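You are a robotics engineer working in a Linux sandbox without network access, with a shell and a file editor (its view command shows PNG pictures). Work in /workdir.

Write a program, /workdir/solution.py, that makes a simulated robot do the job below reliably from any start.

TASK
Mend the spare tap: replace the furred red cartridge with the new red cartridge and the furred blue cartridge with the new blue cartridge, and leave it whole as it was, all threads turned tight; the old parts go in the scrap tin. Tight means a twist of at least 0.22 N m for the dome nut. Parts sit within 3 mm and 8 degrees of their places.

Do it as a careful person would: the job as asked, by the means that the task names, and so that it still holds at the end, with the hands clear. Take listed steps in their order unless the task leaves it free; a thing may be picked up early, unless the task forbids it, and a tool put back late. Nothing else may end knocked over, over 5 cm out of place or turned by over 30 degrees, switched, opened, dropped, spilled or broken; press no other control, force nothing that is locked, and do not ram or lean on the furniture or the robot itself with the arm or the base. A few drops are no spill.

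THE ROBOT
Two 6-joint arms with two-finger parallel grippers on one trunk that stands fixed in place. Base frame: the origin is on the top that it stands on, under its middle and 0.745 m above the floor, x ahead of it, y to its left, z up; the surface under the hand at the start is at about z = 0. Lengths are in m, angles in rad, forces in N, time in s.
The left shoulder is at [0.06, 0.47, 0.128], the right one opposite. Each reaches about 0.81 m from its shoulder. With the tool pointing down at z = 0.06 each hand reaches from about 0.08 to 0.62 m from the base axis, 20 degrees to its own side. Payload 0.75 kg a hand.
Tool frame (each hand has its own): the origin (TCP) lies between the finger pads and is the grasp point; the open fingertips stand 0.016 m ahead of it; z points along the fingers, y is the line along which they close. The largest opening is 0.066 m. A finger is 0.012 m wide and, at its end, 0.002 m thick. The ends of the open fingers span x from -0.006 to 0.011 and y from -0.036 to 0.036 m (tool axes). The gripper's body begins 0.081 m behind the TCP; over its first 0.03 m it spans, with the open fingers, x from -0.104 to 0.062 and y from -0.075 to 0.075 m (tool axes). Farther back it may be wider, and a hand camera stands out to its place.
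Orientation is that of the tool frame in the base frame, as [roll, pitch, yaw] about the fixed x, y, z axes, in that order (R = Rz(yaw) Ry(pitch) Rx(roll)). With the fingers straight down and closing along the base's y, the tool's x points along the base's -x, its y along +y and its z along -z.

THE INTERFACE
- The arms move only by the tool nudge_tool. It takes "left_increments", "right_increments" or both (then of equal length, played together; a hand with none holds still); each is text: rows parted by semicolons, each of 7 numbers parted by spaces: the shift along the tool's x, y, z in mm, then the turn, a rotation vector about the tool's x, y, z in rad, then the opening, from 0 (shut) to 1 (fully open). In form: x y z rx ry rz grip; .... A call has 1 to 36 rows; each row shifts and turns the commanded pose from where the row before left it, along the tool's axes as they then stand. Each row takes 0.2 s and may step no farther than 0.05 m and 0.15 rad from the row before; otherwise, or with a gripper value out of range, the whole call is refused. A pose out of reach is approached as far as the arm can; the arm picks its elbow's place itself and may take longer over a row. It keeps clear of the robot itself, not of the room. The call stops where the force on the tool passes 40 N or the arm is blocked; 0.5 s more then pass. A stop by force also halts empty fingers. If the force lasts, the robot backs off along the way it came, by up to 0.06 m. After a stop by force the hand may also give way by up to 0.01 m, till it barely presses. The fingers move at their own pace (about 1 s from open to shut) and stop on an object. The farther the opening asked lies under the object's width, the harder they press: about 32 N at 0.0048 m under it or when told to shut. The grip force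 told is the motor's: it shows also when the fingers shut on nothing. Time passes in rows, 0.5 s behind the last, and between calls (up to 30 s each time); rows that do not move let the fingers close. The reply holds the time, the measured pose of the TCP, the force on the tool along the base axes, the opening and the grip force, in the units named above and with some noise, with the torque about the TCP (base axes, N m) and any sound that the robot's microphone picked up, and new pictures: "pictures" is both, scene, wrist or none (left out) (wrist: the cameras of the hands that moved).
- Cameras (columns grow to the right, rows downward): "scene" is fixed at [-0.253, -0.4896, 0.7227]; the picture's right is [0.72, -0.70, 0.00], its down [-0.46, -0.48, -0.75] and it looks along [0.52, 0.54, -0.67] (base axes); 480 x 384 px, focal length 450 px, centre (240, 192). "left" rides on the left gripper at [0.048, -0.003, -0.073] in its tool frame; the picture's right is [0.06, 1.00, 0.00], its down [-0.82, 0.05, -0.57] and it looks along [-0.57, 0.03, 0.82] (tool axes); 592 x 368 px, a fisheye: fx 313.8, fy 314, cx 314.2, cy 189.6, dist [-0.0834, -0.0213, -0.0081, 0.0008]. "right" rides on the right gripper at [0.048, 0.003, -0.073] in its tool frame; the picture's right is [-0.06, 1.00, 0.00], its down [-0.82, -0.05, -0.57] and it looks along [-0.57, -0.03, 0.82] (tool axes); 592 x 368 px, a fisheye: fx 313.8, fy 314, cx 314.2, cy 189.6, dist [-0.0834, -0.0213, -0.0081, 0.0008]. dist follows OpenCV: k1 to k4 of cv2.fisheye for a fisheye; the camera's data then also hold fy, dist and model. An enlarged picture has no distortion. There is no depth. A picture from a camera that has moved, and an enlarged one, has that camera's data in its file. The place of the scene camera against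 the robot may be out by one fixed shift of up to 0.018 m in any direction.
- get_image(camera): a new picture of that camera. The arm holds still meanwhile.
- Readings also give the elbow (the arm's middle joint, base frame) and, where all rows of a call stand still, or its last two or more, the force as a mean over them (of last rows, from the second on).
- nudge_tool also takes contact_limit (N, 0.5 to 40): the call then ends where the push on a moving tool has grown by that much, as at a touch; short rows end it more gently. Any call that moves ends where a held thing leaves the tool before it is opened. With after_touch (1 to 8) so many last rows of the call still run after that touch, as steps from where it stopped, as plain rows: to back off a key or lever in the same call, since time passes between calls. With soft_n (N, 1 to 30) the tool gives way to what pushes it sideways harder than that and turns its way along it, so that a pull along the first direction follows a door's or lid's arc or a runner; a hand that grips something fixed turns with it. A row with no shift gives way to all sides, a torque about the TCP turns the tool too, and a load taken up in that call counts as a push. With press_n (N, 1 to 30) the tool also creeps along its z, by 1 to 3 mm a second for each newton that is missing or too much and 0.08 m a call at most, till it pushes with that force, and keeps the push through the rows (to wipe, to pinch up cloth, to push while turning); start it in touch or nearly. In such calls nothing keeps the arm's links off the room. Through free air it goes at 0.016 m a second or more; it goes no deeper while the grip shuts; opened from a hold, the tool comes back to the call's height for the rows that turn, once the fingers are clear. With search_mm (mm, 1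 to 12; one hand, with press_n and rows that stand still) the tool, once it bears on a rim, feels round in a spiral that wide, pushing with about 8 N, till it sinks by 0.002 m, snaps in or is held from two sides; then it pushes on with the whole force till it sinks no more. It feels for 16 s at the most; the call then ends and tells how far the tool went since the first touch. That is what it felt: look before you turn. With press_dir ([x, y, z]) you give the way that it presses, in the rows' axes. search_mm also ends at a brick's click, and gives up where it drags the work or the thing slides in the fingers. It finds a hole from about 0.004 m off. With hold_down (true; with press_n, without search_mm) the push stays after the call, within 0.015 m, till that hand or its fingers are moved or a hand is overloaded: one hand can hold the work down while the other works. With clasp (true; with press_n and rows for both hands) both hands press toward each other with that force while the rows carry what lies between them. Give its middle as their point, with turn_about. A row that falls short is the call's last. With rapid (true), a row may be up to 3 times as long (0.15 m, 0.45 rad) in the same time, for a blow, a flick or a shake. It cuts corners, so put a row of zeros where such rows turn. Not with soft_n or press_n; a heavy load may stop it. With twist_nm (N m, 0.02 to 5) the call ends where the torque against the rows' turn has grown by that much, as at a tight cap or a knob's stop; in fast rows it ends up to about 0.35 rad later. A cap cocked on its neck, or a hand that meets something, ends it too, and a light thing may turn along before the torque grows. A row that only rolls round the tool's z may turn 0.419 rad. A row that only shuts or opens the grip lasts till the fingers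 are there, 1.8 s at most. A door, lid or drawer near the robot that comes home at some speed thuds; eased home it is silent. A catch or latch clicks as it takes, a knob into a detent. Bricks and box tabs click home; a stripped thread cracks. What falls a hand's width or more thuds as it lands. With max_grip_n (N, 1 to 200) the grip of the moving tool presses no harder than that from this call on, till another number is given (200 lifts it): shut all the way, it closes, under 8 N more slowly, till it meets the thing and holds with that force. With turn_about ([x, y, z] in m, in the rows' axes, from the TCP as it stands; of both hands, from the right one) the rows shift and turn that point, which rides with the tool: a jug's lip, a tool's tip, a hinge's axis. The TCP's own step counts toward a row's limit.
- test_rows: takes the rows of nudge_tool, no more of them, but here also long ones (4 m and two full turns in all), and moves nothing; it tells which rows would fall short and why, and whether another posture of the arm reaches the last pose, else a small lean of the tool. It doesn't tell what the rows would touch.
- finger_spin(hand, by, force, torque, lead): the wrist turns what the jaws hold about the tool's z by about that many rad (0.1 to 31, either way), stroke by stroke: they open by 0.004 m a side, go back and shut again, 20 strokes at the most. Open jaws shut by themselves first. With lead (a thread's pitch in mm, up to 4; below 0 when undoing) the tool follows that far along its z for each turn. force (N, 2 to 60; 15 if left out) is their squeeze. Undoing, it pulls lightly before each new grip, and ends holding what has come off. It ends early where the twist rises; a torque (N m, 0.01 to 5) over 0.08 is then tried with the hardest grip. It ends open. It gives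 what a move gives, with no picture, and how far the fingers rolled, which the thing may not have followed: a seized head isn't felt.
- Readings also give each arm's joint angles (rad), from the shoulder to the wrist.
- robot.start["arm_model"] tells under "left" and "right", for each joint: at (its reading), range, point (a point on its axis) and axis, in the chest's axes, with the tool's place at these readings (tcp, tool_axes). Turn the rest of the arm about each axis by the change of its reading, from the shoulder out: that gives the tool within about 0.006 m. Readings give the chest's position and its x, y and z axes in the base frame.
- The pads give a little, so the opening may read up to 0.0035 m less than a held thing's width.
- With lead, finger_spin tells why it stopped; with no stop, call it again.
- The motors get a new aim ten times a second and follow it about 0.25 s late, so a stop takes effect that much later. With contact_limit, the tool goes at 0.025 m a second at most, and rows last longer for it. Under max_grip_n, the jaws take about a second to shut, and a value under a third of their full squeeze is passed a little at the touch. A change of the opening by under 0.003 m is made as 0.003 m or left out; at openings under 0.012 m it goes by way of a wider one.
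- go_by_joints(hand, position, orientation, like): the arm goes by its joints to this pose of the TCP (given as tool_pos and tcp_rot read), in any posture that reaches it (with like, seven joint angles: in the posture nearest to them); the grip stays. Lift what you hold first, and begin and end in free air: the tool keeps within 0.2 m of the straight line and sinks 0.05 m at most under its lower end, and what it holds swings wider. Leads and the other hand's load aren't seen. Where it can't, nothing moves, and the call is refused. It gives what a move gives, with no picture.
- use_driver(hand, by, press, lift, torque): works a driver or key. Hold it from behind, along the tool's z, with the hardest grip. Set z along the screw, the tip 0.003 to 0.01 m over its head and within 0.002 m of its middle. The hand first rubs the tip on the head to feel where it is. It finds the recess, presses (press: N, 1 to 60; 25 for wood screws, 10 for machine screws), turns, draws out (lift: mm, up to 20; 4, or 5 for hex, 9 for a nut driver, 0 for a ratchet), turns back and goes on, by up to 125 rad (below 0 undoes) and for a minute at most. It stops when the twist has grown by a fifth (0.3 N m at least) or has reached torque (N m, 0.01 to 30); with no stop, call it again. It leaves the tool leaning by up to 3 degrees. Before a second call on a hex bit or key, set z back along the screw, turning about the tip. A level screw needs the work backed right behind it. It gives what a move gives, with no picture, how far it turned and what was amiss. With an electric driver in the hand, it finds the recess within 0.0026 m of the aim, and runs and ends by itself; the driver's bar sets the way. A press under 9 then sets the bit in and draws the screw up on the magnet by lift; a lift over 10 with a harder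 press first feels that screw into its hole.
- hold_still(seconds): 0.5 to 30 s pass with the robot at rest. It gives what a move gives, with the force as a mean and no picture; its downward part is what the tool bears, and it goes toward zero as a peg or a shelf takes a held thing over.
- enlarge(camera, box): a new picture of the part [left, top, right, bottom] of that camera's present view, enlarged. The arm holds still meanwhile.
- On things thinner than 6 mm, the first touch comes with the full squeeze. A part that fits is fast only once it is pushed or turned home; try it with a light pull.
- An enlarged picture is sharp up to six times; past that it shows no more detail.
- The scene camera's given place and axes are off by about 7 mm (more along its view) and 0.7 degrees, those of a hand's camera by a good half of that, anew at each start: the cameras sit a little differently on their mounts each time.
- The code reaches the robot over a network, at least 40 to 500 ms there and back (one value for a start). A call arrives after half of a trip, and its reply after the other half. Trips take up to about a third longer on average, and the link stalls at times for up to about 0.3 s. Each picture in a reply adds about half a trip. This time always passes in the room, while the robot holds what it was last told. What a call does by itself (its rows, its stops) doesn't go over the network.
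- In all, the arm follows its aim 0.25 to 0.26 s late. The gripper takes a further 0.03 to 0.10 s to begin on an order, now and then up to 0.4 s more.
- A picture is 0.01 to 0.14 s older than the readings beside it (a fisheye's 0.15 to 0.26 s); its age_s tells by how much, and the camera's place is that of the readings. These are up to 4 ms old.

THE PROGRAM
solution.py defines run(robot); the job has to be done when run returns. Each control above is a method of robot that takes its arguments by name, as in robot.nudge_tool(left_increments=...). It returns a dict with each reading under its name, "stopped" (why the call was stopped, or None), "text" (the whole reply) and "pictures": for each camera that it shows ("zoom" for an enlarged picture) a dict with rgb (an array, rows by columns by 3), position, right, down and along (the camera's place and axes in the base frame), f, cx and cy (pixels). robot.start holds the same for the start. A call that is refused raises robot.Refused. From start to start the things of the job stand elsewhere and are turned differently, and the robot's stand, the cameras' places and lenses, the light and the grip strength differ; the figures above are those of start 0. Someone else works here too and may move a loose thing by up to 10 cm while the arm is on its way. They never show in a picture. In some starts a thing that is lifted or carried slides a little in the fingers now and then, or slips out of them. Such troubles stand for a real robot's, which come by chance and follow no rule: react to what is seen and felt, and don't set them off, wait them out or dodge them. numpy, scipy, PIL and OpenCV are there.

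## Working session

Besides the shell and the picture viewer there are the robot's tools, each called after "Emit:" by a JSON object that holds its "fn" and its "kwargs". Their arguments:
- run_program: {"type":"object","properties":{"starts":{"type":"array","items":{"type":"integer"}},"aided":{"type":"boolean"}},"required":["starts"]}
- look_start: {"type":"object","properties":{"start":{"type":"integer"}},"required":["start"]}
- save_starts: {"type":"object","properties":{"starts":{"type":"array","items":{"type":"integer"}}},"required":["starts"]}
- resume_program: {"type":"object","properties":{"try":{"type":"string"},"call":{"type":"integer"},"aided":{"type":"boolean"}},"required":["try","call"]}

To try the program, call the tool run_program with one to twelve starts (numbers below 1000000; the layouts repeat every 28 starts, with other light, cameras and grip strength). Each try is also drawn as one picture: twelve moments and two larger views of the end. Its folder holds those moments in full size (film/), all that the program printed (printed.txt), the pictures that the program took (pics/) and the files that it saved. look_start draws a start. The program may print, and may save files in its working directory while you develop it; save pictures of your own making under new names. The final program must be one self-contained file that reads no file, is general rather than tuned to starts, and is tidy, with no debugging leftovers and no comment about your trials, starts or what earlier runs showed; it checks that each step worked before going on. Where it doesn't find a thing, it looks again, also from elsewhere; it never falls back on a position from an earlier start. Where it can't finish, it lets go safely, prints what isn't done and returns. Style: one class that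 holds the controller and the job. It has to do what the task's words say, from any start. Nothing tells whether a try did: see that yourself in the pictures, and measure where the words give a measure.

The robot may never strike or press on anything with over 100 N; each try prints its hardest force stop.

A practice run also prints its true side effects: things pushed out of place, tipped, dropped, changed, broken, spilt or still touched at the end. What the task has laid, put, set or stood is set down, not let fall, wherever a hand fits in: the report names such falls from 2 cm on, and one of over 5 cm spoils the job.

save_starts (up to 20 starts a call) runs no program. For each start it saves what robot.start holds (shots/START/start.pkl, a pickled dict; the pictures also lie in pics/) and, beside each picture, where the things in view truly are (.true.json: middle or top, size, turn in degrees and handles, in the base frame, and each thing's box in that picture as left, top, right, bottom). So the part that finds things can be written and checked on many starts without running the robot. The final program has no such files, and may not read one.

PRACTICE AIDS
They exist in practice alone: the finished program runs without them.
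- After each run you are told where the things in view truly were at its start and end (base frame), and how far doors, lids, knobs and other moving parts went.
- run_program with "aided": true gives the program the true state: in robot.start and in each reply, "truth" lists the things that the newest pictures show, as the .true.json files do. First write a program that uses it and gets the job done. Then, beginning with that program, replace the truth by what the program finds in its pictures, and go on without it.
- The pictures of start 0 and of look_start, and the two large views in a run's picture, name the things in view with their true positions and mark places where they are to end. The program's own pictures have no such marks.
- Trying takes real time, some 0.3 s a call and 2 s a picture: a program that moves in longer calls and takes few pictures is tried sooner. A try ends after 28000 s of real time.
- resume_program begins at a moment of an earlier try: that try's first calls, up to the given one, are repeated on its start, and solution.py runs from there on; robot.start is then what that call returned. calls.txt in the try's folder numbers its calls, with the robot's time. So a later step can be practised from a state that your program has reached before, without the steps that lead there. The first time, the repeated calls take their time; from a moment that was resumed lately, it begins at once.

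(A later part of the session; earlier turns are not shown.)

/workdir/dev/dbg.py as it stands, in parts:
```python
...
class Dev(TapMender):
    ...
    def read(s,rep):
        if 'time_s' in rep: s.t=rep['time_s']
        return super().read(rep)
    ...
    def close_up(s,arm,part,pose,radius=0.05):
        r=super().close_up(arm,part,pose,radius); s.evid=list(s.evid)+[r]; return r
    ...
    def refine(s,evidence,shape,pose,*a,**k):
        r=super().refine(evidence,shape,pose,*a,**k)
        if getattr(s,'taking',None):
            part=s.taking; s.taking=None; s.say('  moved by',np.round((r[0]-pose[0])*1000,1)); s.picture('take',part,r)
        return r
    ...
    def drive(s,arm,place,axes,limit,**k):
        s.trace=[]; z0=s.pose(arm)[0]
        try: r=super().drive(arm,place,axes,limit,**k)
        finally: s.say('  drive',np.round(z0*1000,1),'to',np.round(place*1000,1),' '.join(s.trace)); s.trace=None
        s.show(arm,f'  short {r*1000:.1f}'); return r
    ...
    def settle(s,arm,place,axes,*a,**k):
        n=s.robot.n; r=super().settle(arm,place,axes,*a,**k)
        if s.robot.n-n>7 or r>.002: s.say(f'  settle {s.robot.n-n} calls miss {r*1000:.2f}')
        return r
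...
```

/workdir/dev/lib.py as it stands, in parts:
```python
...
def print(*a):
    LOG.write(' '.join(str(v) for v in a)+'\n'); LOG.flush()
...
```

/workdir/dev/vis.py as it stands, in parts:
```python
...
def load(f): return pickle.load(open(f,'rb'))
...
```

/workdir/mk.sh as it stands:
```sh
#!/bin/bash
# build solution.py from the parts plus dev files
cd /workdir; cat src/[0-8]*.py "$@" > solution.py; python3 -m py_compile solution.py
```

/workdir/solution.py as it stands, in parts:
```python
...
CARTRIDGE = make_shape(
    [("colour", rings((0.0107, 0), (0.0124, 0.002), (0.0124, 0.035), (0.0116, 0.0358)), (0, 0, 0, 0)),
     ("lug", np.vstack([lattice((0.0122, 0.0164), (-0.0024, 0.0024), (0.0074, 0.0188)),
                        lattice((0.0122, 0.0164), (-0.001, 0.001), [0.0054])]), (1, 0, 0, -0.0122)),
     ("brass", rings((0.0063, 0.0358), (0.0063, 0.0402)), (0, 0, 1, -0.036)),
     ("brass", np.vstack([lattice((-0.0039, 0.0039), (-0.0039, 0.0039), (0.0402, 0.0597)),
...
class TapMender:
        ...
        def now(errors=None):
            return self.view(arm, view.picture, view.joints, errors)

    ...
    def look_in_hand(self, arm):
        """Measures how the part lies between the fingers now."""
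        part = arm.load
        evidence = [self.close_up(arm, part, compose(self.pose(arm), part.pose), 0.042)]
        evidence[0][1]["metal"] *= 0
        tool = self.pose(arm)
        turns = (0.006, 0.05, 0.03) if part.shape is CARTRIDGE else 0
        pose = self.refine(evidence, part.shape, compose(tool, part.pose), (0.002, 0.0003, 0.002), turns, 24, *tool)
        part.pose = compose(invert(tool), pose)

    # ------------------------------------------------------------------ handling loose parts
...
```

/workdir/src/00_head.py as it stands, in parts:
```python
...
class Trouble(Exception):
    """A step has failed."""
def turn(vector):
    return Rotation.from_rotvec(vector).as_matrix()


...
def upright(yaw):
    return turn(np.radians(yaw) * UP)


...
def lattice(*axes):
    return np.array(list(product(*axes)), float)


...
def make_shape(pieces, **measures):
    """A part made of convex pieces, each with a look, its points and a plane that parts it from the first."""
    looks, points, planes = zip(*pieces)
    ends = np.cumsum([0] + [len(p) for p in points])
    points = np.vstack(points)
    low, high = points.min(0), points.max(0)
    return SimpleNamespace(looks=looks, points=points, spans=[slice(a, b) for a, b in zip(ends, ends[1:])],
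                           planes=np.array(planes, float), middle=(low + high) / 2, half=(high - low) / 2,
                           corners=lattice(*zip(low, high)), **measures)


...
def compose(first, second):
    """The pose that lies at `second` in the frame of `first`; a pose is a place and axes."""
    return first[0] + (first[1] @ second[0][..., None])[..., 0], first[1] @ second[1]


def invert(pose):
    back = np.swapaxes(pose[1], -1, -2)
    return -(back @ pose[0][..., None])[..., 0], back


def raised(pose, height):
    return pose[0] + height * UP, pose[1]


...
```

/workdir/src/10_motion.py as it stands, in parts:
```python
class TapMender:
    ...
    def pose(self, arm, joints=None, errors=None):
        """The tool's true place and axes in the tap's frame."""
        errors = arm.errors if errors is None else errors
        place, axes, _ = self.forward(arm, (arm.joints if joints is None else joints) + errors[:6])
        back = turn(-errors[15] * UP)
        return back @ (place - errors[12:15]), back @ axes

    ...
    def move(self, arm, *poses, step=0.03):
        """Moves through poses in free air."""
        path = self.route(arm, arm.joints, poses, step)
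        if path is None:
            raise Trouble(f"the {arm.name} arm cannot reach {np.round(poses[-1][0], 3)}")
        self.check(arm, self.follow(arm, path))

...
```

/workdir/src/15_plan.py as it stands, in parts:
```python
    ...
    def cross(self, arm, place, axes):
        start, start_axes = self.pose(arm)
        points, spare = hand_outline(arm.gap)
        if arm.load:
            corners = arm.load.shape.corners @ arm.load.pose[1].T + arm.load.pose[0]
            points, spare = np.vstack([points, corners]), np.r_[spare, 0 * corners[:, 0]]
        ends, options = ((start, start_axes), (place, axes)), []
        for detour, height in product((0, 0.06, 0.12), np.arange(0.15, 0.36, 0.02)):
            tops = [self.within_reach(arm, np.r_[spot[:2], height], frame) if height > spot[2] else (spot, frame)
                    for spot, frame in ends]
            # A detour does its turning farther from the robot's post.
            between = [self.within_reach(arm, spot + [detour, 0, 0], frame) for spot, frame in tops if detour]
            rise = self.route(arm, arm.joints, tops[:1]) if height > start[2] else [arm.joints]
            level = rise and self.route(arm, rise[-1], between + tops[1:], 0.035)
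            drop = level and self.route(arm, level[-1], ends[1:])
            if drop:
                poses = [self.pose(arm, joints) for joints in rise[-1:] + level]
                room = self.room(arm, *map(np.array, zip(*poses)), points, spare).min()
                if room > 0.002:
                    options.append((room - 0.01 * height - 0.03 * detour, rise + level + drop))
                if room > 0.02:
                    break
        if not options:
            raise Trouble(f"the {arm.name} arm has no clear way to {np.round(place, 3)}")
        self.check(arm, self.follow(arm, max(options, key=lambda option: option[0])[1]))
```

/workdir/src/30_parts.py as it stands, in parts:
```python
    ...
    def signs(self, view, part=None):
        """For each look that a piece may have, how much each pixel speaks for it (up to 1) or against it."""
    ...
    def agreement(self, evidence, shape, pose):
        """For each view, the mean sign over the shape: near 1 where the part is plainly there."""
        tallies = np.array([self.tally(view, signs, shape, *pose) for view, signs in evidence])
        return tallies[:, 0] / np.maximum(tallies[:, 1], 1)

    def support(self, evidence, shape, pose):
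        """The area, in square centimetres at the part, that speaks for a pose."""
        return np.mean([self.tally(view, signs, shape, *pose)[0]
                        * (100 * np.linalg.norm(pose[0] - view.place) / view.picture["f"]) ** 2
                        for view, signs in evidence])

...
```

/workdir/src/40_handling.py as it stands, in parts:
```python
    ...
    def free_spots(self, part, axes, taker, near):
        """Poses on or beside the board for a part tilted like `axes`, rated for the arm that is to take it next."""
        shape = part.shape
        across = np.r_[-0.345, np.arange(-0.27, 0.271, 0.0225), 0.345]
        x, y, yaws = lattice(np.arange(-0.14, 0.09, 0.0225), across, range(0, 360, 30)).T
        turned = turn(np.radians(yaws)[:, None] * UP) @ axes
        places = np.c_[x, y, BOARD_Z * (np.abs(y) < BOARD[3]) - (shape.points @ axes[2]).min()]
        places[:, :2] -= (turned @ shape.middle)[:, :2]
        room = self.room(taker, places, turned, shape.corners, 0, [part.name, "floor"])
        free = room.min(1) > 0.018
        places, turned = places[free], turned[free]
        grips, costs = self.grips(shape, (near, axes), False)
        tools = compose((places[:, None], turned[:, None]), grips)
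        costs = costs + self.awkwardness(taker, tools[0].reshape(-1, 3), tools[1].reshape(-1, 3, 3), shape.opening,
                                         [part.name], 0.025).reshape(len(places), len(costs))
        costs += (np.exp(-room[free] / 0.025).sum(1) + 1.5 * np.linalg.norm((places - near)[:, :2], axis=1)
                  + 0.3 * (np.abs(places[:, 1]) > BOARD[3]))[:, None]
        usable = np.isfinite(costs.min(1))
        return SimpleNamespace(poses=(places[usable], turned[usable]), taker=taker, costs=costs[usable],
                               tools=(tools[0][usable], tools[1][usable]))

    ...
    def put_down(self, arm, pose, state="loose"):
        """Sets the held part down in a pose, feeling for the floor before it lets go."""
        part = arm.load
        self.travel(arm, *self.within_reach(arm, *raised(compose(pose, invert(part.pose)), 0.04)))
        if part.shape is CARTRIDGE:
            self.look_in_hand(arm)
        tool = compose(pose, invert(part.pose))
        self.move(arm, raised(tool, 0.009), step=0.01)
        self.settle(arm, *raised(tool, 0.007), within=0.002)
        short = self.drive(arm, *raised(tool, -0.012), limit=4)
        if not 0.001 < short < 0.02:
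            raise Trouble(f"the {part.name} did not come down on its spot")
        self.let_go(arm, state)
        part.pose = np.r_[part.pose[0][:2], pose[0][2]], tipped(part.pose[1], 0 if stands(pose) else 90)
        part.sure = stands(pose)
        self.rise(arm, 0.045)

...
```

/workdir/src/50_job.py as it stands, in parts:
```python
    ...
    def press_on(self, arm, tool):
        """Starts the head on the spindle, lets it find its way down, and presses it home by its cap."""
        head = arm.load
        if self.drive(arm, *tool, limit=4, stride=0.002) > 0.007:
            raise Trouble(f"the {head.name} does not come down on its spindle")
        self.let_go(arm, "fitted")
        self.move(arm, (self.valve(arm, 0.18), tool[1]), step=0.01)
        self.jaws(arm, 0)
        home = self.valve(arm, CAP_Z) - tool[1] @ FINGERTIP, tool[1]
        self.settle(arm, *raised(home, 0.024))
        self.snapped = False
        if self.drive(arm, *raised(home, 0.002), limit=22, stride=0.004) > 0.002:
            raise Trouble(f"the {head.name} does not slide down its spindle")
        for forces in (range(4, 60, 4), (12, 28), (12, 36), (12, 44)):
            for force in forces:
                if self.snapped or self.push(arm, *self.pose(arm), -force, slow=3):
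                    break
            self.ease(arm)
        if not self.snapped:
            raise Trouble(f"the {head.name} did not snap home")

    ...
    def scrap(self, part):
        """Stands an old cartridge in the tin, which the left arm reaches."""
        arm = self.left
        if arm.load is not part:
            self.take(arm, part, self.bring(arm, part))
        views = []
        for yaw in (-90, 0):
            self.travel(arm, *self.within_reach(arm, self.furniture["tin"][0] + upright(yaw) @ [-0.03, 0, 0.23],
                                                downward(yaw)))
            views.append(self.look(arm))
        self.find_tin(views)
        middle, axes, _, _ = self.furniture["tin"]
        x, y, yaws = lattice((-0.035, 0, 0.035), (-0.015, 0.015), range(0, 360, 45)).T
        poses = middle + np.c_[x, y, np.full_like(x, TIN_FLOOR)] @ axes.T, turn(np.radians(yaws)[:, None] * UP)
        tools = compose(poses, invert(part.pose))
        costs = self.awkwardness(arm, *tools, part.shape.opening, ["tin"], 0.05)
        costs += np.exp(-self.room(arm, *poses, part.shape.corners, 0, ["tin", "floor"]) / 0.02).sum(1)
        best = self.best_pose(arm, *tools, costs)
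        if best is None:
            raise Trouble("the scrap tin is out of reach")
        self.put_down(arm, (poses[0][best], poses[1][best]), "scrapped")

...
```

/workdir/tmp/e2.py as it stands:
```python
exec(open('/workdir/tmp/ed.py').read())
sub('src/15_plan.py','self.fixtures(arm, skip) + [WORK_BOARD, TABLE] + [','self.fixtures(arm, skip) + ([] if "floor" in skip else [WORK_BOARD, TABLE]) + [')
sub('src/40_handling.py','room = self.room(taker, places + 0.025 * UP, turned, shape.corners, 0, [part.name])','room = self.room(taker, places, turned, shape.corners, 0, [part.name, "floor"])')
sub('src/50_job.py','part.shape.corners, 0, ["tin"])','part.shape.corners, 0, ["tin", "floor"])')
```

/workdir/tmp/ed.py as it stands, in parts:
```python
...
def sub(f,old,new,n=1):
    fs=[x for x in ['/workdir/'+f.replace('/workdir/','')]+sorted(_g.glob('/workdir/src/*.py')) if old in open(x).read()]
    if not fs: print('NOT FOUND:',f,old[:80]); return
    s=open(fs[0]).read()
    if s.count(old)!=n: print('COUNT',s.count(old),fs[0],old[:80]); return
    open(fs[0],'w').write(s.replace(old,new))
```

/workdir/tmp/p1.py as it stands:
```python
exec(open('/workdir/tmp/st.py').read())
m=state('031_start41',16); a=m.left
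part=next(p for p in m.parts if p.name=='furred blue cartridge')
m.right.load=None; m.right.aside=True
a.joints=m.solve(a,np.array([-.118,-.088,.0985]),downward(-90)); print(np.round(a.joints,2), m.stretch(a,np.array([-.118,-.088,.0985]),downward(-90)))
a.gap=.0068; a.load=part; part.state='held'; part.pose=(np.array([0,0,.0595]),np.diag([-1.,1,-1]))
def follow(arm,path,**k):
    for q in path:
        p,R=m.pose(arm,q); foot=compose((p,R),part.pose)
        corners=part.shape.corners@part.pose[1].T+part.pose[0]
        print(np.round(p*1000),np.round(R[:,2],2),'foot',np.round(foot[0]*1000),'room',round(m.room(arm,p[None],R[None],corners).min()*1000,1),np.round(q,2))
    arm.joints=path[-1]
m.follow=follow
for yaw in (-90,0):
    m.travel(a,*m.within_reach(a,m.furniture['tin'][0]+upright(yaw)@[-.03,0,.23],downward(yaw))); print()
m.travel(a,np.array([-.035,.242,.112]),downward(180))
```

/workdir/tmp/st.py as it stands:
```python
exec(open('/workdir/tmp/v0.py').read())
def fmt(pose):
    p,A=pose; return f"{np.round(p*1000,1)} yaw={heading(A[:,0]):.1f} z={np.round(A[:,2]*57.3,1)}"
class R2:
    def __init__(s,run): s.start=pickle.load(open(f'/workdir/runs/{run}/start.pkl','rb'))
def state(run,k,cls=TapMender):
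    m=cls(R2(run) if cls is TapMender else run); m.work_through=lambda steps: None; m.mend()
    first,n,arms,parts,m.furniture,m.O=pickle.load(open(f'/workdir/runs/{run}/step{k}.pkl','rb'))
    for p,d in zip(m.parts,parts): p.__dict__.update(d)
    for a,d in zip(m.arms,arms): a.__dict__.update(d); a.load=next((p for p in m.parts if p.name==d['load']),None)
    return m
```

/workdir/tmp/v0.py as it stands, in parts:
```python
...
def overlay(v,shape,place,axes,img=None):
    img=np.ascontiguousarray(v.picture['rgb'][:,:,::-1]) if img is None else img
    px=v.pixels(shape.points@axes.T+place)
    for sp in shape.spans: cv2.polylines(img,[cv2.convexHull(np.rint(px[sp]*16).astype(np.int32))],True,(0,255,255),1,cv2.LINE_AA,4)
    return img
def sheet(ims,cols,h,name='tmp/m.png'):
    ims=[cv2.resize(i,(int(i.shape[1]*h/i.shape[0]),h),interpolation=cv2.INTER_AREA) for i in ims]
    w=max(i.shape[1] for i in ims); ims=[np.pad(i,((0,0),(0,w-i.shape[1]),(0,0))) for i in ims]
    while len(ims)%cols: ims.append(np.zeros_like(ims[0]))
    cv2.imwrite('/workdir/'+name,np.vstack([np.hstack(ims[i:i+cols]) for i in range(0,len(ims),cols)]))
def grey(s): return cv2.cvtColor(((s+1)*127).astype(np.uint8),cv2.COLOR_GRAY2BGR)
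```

```bash
cd /workdir && cat tmp/ed.py && cat > tmp/e1.py <<'E'
exec(open('/workdir/tmp/ed.py').read())
sub('00_head.py','''                           corners=lattice(*zip(low, high)), **measures)''','''                           cage=lattice(*zip(low[:2], high[:2]), np.linspace(low[2], high[2], 6)), **measures)''')
sub('15_plan.py','''            corners = arm.load.shape.corners @ arm.load.pose[1].T + arm.load.pose[0]
            points, spare = np.vstack([points, corners]), np.r_[spare, 0 * corners[:, 0]]''','''            cage = arm.load.shape.cage @ arm.load.pose[1].T + arm.load.pose[0]
            points, spare = np.vstack([points, cage]), np.r_[spare, np.zeros(len(cage))]''')
sub('40_handling.py','turned, shape.corners, 0','turned, shape.cage, 0')
sub('50_job.py','part.shape.corners, 0','part.shape.cage, 0')
sub('40_handling.py','''        self.move(arm, raised(tool, 0.009), step=0.01)
        self.settle(arm, *raised(tool, 0.007), within=0.002)
        short = self.drive(arm, *raised(tool, -0.012), limit=4)
        if not 0.001 < short < 0.02:''','''        self.move(arm, raised(tool, 0.015), step=0.01)
        self.settle(arm, *raised(tool, 0.013), within=0.002)
        short = self.drive(arm, *raised(tool, -0.012), limit=4)
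        if not 0.001 < short < 0.024:''')
sub('50_job.py','''        self.settle(arm, *raised(home, 0.024))
        self.snapped = False
        if self.drive(arm, *raised(home, 0.002), limit=22, stride=0.004) > 0.002:
            raise Trouble(f"the {head.name} does not slide down its spindle")
''','''        self.snapped, short = False, 0.016
        # A head that is pushed off centre binds, so the fingers lift off and aim anew where it sticks.
        for _ in range(3):
            if short > 0.002:
                self.settle(arm, *raised(home, short + 0.008))
                short = self.drive(arm, *raised(home, 0.002), limit=20, stride=0.004)
        if short > 0.002:
            raise Trouble(f"the {head.name} does not slide down its spindle")
''')
E
python3 tmp/e1.py; grep -n "corners" src/*.py tmp/dry.py dev/dbg.py; ./mk.sh dev/dbg.py; cat tmp/off.py; cat tmp/dry.py
```

```text
import glob as _g
def sub(f,old,new,n=1):
    fs=[x for x in ['/workdir/'+f.replace('/workdir/','')]+sorted(_g.glob('/workdir/src/*.py')) if old in open(x).read()]
    if not fs: print('NOT FOUND:',f,old[:80]); return
    s=open(fs[0]).read()
    if s.count(old)!=n: print('COUNT',s.count(old),fs[0],old[:80]); return
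    open(fs[0],'w').write(s.replace(old,new))
src/00_head.py:129:                           corners=lattice(*zip(low, high)), **measures)
src/15_plan.py:70:            corners = arm.load.shape.corners @ arm.load.pose[1].T + arm.load.pose[0]
src/15_plan.py:71:            points, spare = np.vstack([points, corners]), np.r_[spare, 0 * corners[:, 0]]
src/20_calib.py:100:        corners = FINGER + [0, gap / 2, 0]
src/20_calib.py:104:                a, b = corners[k:k + 2] * [1, side, 1]
src/40_handling.py:42:        room = self.room(taker, places, turned, shape.corners, 0, [part.name, "floor"])
src/50_job.py:174:        costs += np.exp(-self.room(arm, *poses, part.shape.corners, 0, ["tin", "floor"]) / 0.02).sum(1)
import pickle,sys,glob,numpy as np,cv2,json
src=''.join(open(f).read() for f in sorted(glob.glob('/workdir/src/[0-8]*.py')))
exec(src)
np.set_printoptions(precision=2,suppress=True,linewidth=200)
class Rb:
    def __init__(s,n): s.start=pickle.load(open(f'/workdir/shots/{n}/start.pkl','rb'))
exec(open('/workdir/tmp/off.py').read())
import time
def fmt(pose):
    p,A=pose; return f"{np.round(p*1000).astype(int)} yaw={heading(A[:,0]):.0f} z={np.round(A[:,2]*57.3).astype(int)}"
def truth(n):
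    T={}
    for f in glob.glob(f'/workdir/shots/{n}/pics/*true.json'):
        J=json.load(open(f))
        for t in (J if isinstance(J,list) else J['things']): T[t['name']]=t
    return T
class Dry(TapMender):
    verbose=False
    def __init__(s,n,seed=0,moves=0):
        super().__init__(Rb(n)); s.T=truth(n); s.rng=np.random.default_rng(seed+1000*n); s.trouble=[]; s.takes=0; s.moves=moves; s.notes=[]; s.minroom=1
        s.O=np.array(s.T['green work board']['centre'])*[1,1,0]+[.03,0,0]
    def say(s,*a):
        s.notes.append(' '.join(map(str,a)))
        if s.verbose: print(*a)
    def find_tap(s):
        for a in s.arms: a.errors[12:15]=s.O; a.errors[:6]=np.radians(s.rng.normal(0,[.1,.4,.4,2,1,2])); a.expected=a.errors.copy()
    def calibrate(s,arm):
        side=arm.side
        s.travel(arm, np.array([0.02, 0.35 * side, 0.2]), downward(90 * side, -22))
        for y, height, yaw in ((0.16, 0.24, -90), (0.09, 0.26, 0), (0.09, 0.175, 0), (0.09, 0.175, 80),(0.09, 0.175, -90), (0.09, 0.175, -170), (0.2, 0.125, -100)):
            s.move(arm, s.within_reach(arm, [0, y * side, height], downward(yaw * side)))
    def take_stock(s):
        s.furniture['tin']=block((0,.228,0),(*TIN,TIN_RIM))
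        L=s.T.get('spare tap leaflet',dict(centre=s.O+[.27,0,0],yaw=-90)); lean=turn([0,LEAFLET_LEAN,0]); axes=upright(L['yaw']+90); place=(np.array(L['centre'])-s.O)*[1,1,0]-axes[:,0]*.0965
        s.furniture["leaflet"] = block(place + axes @ lean @ [0.1, 0, 0.065], (0.1, LEAFLET_HALF + 0.01, 0.265),0.0, axes @ lean)
        for p in s.parts:
            if p.state=='lost':
                t=s.T.get(p.name)
                if t is None: s.say('unknown',p.name); t=dict(centre=s.O+[.09,-.05,.04],yaw=0,tilt=0)
                A=upright(t['yaw']-90)
                if t['tilt']>30: A=upright(wrap(t['yaw']+90,180)*(abs(t['tilt']-64)>1))@turn([0,np.radians(min(t['tilt'],180-t['tilt'])),0])@upright(s.rng.choice([90,-90]))
                p.pose=np.array(t['centre'])-s.O-A@p.shape.middle,A; p.state='loose'; s.say(p.name,fmt(p.pose))
    def follow(s,arm,path,*a,**k):
        arm.aside=False; arm.joints=path[-1]; 
    def jaws(s,arm,gap,force=200): arm.gap=gap
    def shut_on(s,arm,part,width,more=0): arm.gap=width
    def rest(s,*a): pass
    def look(s,*a,**k): return None
    def close_up(s,*a,**k): return None
    def find_tin(s,v): pass
    def recheck_tap(s,a): pass
    def agreement(s,*a): return np.ones(2)
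    def refine(s,ev,shape,pose,*a,**k): return pose[0]+s.rng.normal(0,.001,3)*[1,1,0],upright(s.rng.normal(0,2))@pose[1]
    def fit_anyhow(s,ev,shape,mark,r): return s.now.pose
    def inspect(s,part): s.now=part; return super().inspect(part)
    def look_in_hand(s,arm):
        p=arm.load; p.pose=p.pose[0]+s.rng.normal(0,.001,3)*[1,0,1],turn([0,s.rng.normal(0,.02)*(p.shape is CARTRIDGE),0])@p.pose[1]
    def settle(s,arm,place,axes,*a,**k): s.push(arm,place,axes,0)
    def drive(s,arm,place,axes,limit,**k):
        short={4:.012,8:.008}.get(limit,0)
        if limit==4 and abs(abs(place[1])-.09)<.008 and abs(place[0])<.005: short=.004
        s.push(arm,place+short*UP,axes,0); return short
    def unscrew(s,arm,nut): s.roll(arm,-STROKE); assert s.leeway(arm,arm.joints)>0
    def screw_on(s,arm,tool): s.let_go(arm,'fitted')
    def press_on(s,arm,tool): s.let_go(arm,'fitted'); s.move(arm,(s.valve(arm,.18),tool[1]))
    def find(s,part):
        if part.state=='loose' and s.inspect(part): return
        raise Trouble('cannot inspect '+part.name+fmt(part.pose))
    def disturb(s,part):
        for _ in range(200):
            d=s.rng.uniform(.02,.1)*upright(s.rng.uniform(0,360))[:,0]; A=upright(s.rng.uniform(-40,40))@part.pose[1]; P=part.pose[0]+d
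            mid=P+A@part.shape.middle; P[2]=s.floor(mid)-(part.shape.points@A[2]).min()
            if s.floor(mid)<.01 and s.room(s.left,P[None]+.02*UP,A[None],part.shape.points,0,[part.name]).min()>.005:
                part.pose=P,A; part.sure=False; s.say('MOVED',part.name,fmt(part.pose)); return
    def take(s,arm,part,grip):
        if s.rng.random()<s.moves and part.name not in s.trouble:
            s.disturb(part); s.trouble.append(part.name); raise Trouble('moved')
        s.takes+=1; s.say('take',arm.name,part.name,fmt(compose(part.pose,grip))); super().take(arm,part,grip)
    def put_down(s,arm,pose,state='loose'):
        s.say('put',arm.name,arm.load.name,fmt(pose)); super().put_down(arm,pose,state)
    def persist(s,step,*things):
        def wrapped(*t):
            try: return step(*t)
            except Trouble as e:
                if str(e)!='moved': s.say('TROUBLE',step.__name__,e); s.bad.append(f'{step.__name__}: {e}')
                raise
        return super().persist(wrapped,*things)
def go(n,seed=0,moves=0,verbose=False,cls=Dry):
    t0=time.time(); m=cls(n,seed,moves); m.bad=[]; m.verbose=verbose; m.mend()
    ok=all(p.state==('scrapped' if p.furred else 'fitted') for p in m.parts)
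    print(n,seed,'ok' if ok else 'FAILED',m.O[:2],'takes',m.takes,f'{time.time()-t0:.0f}s',m.bad[:3],flush=True)
    if not ok and not verbose: print('\n'.join('      '+l for l in m.notes if l.startswith('MOVED'))[-200:])
    return m
if __name__=='__main__':
    np.set_printoptions(precision=3)
    ns=eval(sys.argv[1]); 
    for n in ns: go(n,int(sys.argv[2]),float(sys.argv[3]),len(ns)==1)Traceback (most recent call last):
  File "/workdir/tmp/e1.py", line 2, in <module>
    sub('00_head.py','''                           corners=lattice(*zip(low, high)), **measures)''','''                           cage=lattice(*zip(low[:2], high[:2]), np.linspace(low[2], high[2], 6)), **measures)''')
    ~~~^^^^^^^^^^^^^^^^^^^^^^^^^^^^^^^^^^^^^^^^^^^^^^^^^^^^^^^^^^^^^^^^^^^^^^^^^^^^^^^^^^^^^^^^^^^^^^^^^^^^^^^^^^^^^^^^^^^^^^^^^^^^^^^^^^^^^^^^^^^^^^^^^^^^^^^^^^^^^^^^^^^^^^^^^^^^^^^^^^^^^^^^^^^^^^^^^^^^^^^^^^^^^^^^^^
  File "<string>", line 3, in sub
FileNotFoundError: [Errno 2] No such file or directory: '/workdir/00_head.py'
```

```bash
cd /workdir && cat > tmp/ed.py <<'E'
import glob as _g
def sub(*a,n=1):
    old,new=a[-2:]
    fs=[x for x in sorted(_g.glob('/workdir/src/*.py'))+['/workdir/dev/dbg.py'] if old in open(x).read()]
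    if not fs: print('NOT FOUND:',old[:80]); return
    s=open(fs[0]).read()
    if s.count(old)!=n: print('COUNT',s.count(old),fs[0],old[:80]); return
    open(fs[0],'w').write(s.replace(old,new))
E
python3 tmp/e1.py; grep -n "\.corners" src/*.py; ./mk.sh dev/dbg.py; sed -i 's/shape.corners/shape.cage/' tmp/p1.py; python3 tmp/p1.py | head -20; (python3 tmp/dry.py "range(0,28,2)" 1 0.3 > tmp/d0.txt 2>&1 & python3 tmp/dry.py "range(1,28,2)" 1 0.3 > tmp/d1.txt 2>&1; wait); cat tmp/d0.txt tmp/d1.txt | cut -c1-250
```

```text
[-1.45  0.84  0.71  0.04  1.57  0.11] 0.9641067743119568
[-118.  -88.  125.] [ 0.01 -0.05 -1.  ] foot [-118.  -91.   65.] room 53.3 [-1.45  0.78  0.73  0.04  1.56  0.11]
[-118.  -88.  151.] [ 0.01 -0.1  -0.99] foot [-117.  -94.   92.] room 63.4 [-1.45  0.73  0.74  0.04  1.55  0.11]
[-118.  -88.  177.] [ 0.02 -0.16 -0.99] foot [-117.  -97.  119.] room 67.3 [-1.45  0.68  0.74  0.04  1.55  0.11]
[-118.  -88.  204.] [ 0.03 -0.21 -0.98] foot [-116. -100.  145.] room 73.9 [-1.45  0.65  0.72  0.04  1.55  0.11]
[-118.  -88.  230.] [ 0.03 -0.26 -0.97] foot [-116. -103.  173.] room 82.8 [-1.45  0.62  0.68  0.04  1.56  0.11]
[-107.  -57.  230.] [ 0.04 -0.23 -0.97] foot [-105.  -71.  172.] room 53.0 [-1.42  0.48  0.91  0.04  1.49  0.17]
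[-97. -26. 230.] [ 0.04 -0.21 -0.98] foot [-94. -38. 172.] room 26.8 [-1.39  0.38  1.08  0.04  1.45  0.22]
[-86.   6. 230.] [ 0.04 -0.19 -0.98] foot [-83.  -5. 172.] room 18.6 [-1.36  0.28  1.21  0.04  1.43  0.27]
[-75.  37. 230.] [ 0.04 -0.16 -0.99] foot [-73.  27. 171.] room 24.3 [-1.32  0.2   1.33  0.04  1.42  0.33]
[-64.  68. 230.] [ 0.04 -0.14 -0.99] foot [-62.  60. 171.] room 42.6 [-1.27  0.12  1.43  0.03  1.42  0.38]
[-54.  99. 230.] [ 0.03 -0.12 -0.99] foot [-52.  92. 171.] room 36.8 [-1.22  0.05  1.52  0.03  1.43  0.44]
[-43. 130. 230.] [ 0.03 -0.09 -1.  ] foot [-41. 125. 171.] room 36.3 [-1.16 -0.02  1.6   0.03  1.44  0.49]
[-32. 162. 230.] [ 0.02 -0.07 -1.  ] foot [-31. 158. 171.] room 45.7 [-1.1  -0.08  1.67  0.03  1.46  0.55]
[-21. 193. 230.] [ 0.02 -0.04 -1.  ] foot [-20. 190. 171.] room 69.0 [-1.02 -0.14  1.73  0.03  1.48  0.6 ]
[-11. 224. 230.] [ 0.01 -0.02 -1.  ] foot [-10. 223. 171.] room 93.7 [-0.94 -0.19  1.78  0.03  1.51  0.66]
[  0. 255. 230.] [-0.  0. -1.] foot [  0. 255. 170.] room 93.8 [-0.85 -0.23  1.82  0.04  1.53  0.71]
[  0. 255. 230.] [ 0. -0. -1.] foot [  0. 255. 170.] room 93.8 [-0.85 -0.23  1.82  0.04  1.53  0.71]

[  0. 255. 230.] [ 0. -0. -1.] foot [  0. 255. 170.] room 93.8 [-0.85 -0.23  1.82  0.04  1.53  0.71]
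0 1 ok [ 0.26 -0.05] takes 10 19s []
Stopped because the furred blue cartridge cannot be picked up where it is. Not done: scrapping the furred blue cartridge, fitting the new blue cartridge, fitting the cold dome nut, fitting the cold tap head.
2 1 FAILED [0.26 0.  ] takes 5 17s ['scrap: the furred blue cartridge cannot be picked up where it is', 'scrap: the furred blue cartridge cannot be picked up where it is', 'scrap: the furred blue cartridge cannot be picked up where it is']
      MOVED new red cartridge [-119  167    9] yaw=-96 z=[ 0  0 57]
      MOVED furred blue cartridge [-149  -16    9] yaw=-121 z=[ 0  0 57]
4 1 ok [0.36 0.  ] takes 10 17s []
6 1 ok [ 0.36 -0.05] takes 10 18s []
8 1 ok [ 0.36 -0.05] takes 8 11s []
10 1 ok [0.26 0.  ] takes 10 17s []
12 1 ok [0.31 0.  ] takes 8 11s []
14 1 ok [0.26 0.  ] takes 8 11s []
16 1 ok [0.36 0.  ] takes 8 9s []
18 1 ok [0.31 0.  ] takes 9 14s []
20 1 ok [ 0.26 -0.05] takes 12 25s []
22 1 ok [0.36 0.  ] takes 9 12s []
24 1 ok [ 0.26 -0.05] takes 10 22s []
26 1 ok [ 0.36 -0.05] takes 9 13s []
1 1 ok [ 0.36 -0.05] takes 8 9s []
3 1 ok [0.31 0.  ] takes 8 12s []
5 1 ok [ 0.36 -0.05] takes 8 9s []
7 1 ok [0.36 0.  ] takes 10 14s []
9 1 ok [0.31 0.  ] takes 10 16s []
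11 1 ok [0.31 0.  ] takes 8 9s []
13 1 ok [0.26 0.  ] takes 9 12s []
15 1 ok [ 0.31 -0.05] takes 10 19s []
17 1 ok [0.26 0.  ] takes 9 14s []
19 1 ok [ 0.36 -0.05] takes 12 23s []
21 1 ok [ 0.26 -0.05] takes 8 12s []
Stopped because the new blue cartridge cannot be picked up where it is. Not done: fetching the new blue cartridge, taking off the cold tap head, taking off the cold dome nut, taking off the furred blue cartridge, scrapping the furred blue cartridge, 
23 1 FAILED [0.31 0.  ] takes 4 25s ['bring: the new blue cartridge cannot be picked up where it is', 'bring: the new blue cartridge cannot be picked up where it is', 'bring: the new blue cartridge cannot be picked up where it is']
      MOVED new blue cartridge [  50 -156   21] yaw=-53 z=[45 33 14]
25 1 ok [0.31 0.  ] takes 9 14s []
27 1 ok [0.31 0.  ] takes 8 12s []
```

```bash
cd /workdir && cat > tmp/h1.py <<'E'
exec(open('/workdir/tmp/st.py').read())
m=state('031_start41',16); part=next(p for p in m.parts if p.name=='furred blue cartridge')
v=load(m,'runs/031_start41/v21_hand.pkl'); sg=m.signs(v,part); sg['metal']*=0; ev=[(v,sg)]
tool=(v.tool,v.tool_axes); base=(np.array([.0007,0,.0595]),turn([0,np.pi,0])@upright(0))
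print(fmt(compose(invert(tool),v.pose)),fmt(base))
ims=[]
for sw in (0,-.4,.4,-.8,.8,-1.2,1.2):
    p=m.refine(ev,part.shape,compose((tool[0],tool[1]@turn([0,sw,0])),base),(0.002, 0.0003, 0.002),(0.006, 0.05, 0.03),24,*tool)
    print(sw,fmt(compose(invert(tool),p)),m.support(ev,part.shape,p),m.agreement(ev,part.shape,p)); ims.append(overlay(v,part.shape,*p))
ims.append(grey(sg['colour']))
sheet(ims,4,300)
E
python3 tmp/h1.py
```

```text
[-14.4  -0.1  59.1] yaw=-179.6 z=[ 13.9   0.  -55.6] [ 0.7  0.  59.5] yaw=180.0 z=[  0.    0.  -57.3]
0 [-14.5  -0.1  59.2] yaw=-179.4 z=[ 14.    0.  -55.6] -0.5887286414878365 [-0.06]
-0.4 [-25.1  -0.   52.7] yaw=-179.8 z=[ 25.6   0.  -51.3] 0.21649498708566292 [0.03]
0.4 [-4.7  0.2 60.9] yaw=-179.7 z=[ -0.7  -0.1 -57.3] -2.4884833796486783 [-0.2]
-0.8 [-36.2   0.1  45. ] yaw=179.8 z=[ 40.7  -0.1 -40.4] 1.674067837448116 [0.18]
0.8 [10.8  0.4 57.2] yaw=-179.6 z=[-21.7  -0.3 -53. ] -4.806124654344966 [-0.32]
-1.2 [-39.4  -0.2  44.8] yaw=-180.0 z=[ 43.6   0.2 -37.2] 1.504479728661595 [0.15]
1.2 [79.6  0.7 31.8] yaw=180.0 z=[-54.2  -0.5 -18.6] -1.639476753183451 [-0.27]
```

View /workdir/tmp/m.png

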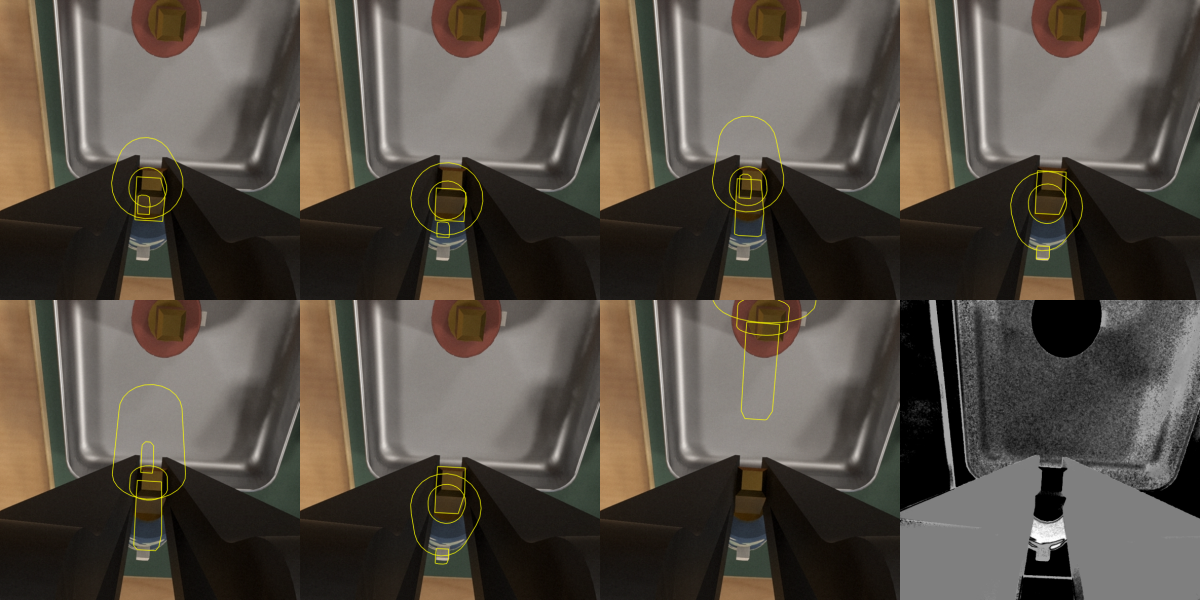

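```bash
cd /workdir && cat > tmp/e1.py <<'E'
exec(open('/workdir/tmp/ed.py').read())
sub('''        """Measures how the part lies between the fingers now."""
        part = arm.load
        evidence = [self.close_up(arm, part, compose(self.pose(arm), part.pose), 0.042)]
        evidence[0][1]["metal"] *= 0
        tool = self.pose(arm)
        turns = (0.006, 0.05, 0.03) if part.shape is CARTRIDGE else 0
        pose = self.refine(evidence, part.shape, compose(tool, part.pose), (0.002, 0.0003, 0.002), turns, 24, *tool)
        part.pose = compose(invert(tool), pose)
''','''        """Measures how the part lies between the fingers now; a big change calls for a new plan."""
        part, shape, before = arm.load, arm.load.shape, arm.load.pose
        evidence = [self.close_up(arm, part, compose(self.pose(arm), before), 0.042)]
        evidence[0][1]["metal"] *= 0
        tool, fits = self.pose(arm), []
        swings, turns = ((0, -0.4, 0.4, -0.8, 0.8), (0.006, 0.05, 0.03)) if shape is CARTRIDGE else ([0], 0)
        for swing in swings:
            guess = compose((tool[0], tool[1] @ turn([0, swing, 0])), before)
            fits.append(self.refine(evidence, shape, guess, (0.002, 0.0003, 0.002), turns, 24, *tool))
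            if self.agreement(evidence, shape, fits[-1])[0] > 0.2:
                break
        part.pose = compose(invert(tool), max(fits, key=lambda pose: self.support(evidence, shape, pose)))
        if part.pose[1][:, 2] @ before[1][:, 2] < np.cos(0.3):
            raise Trouble(f"the {part.name} has swung round in the fingers")
''')
E
python3 tmp/e1.py; ./mk.sh dev/dbg.py; python3 -c "import ast;ast.parse(open('solution.py').read())"; df -h /workdir | tail -1
```

```text
/dev/vda        252G  3.3G   78G   5% /
```

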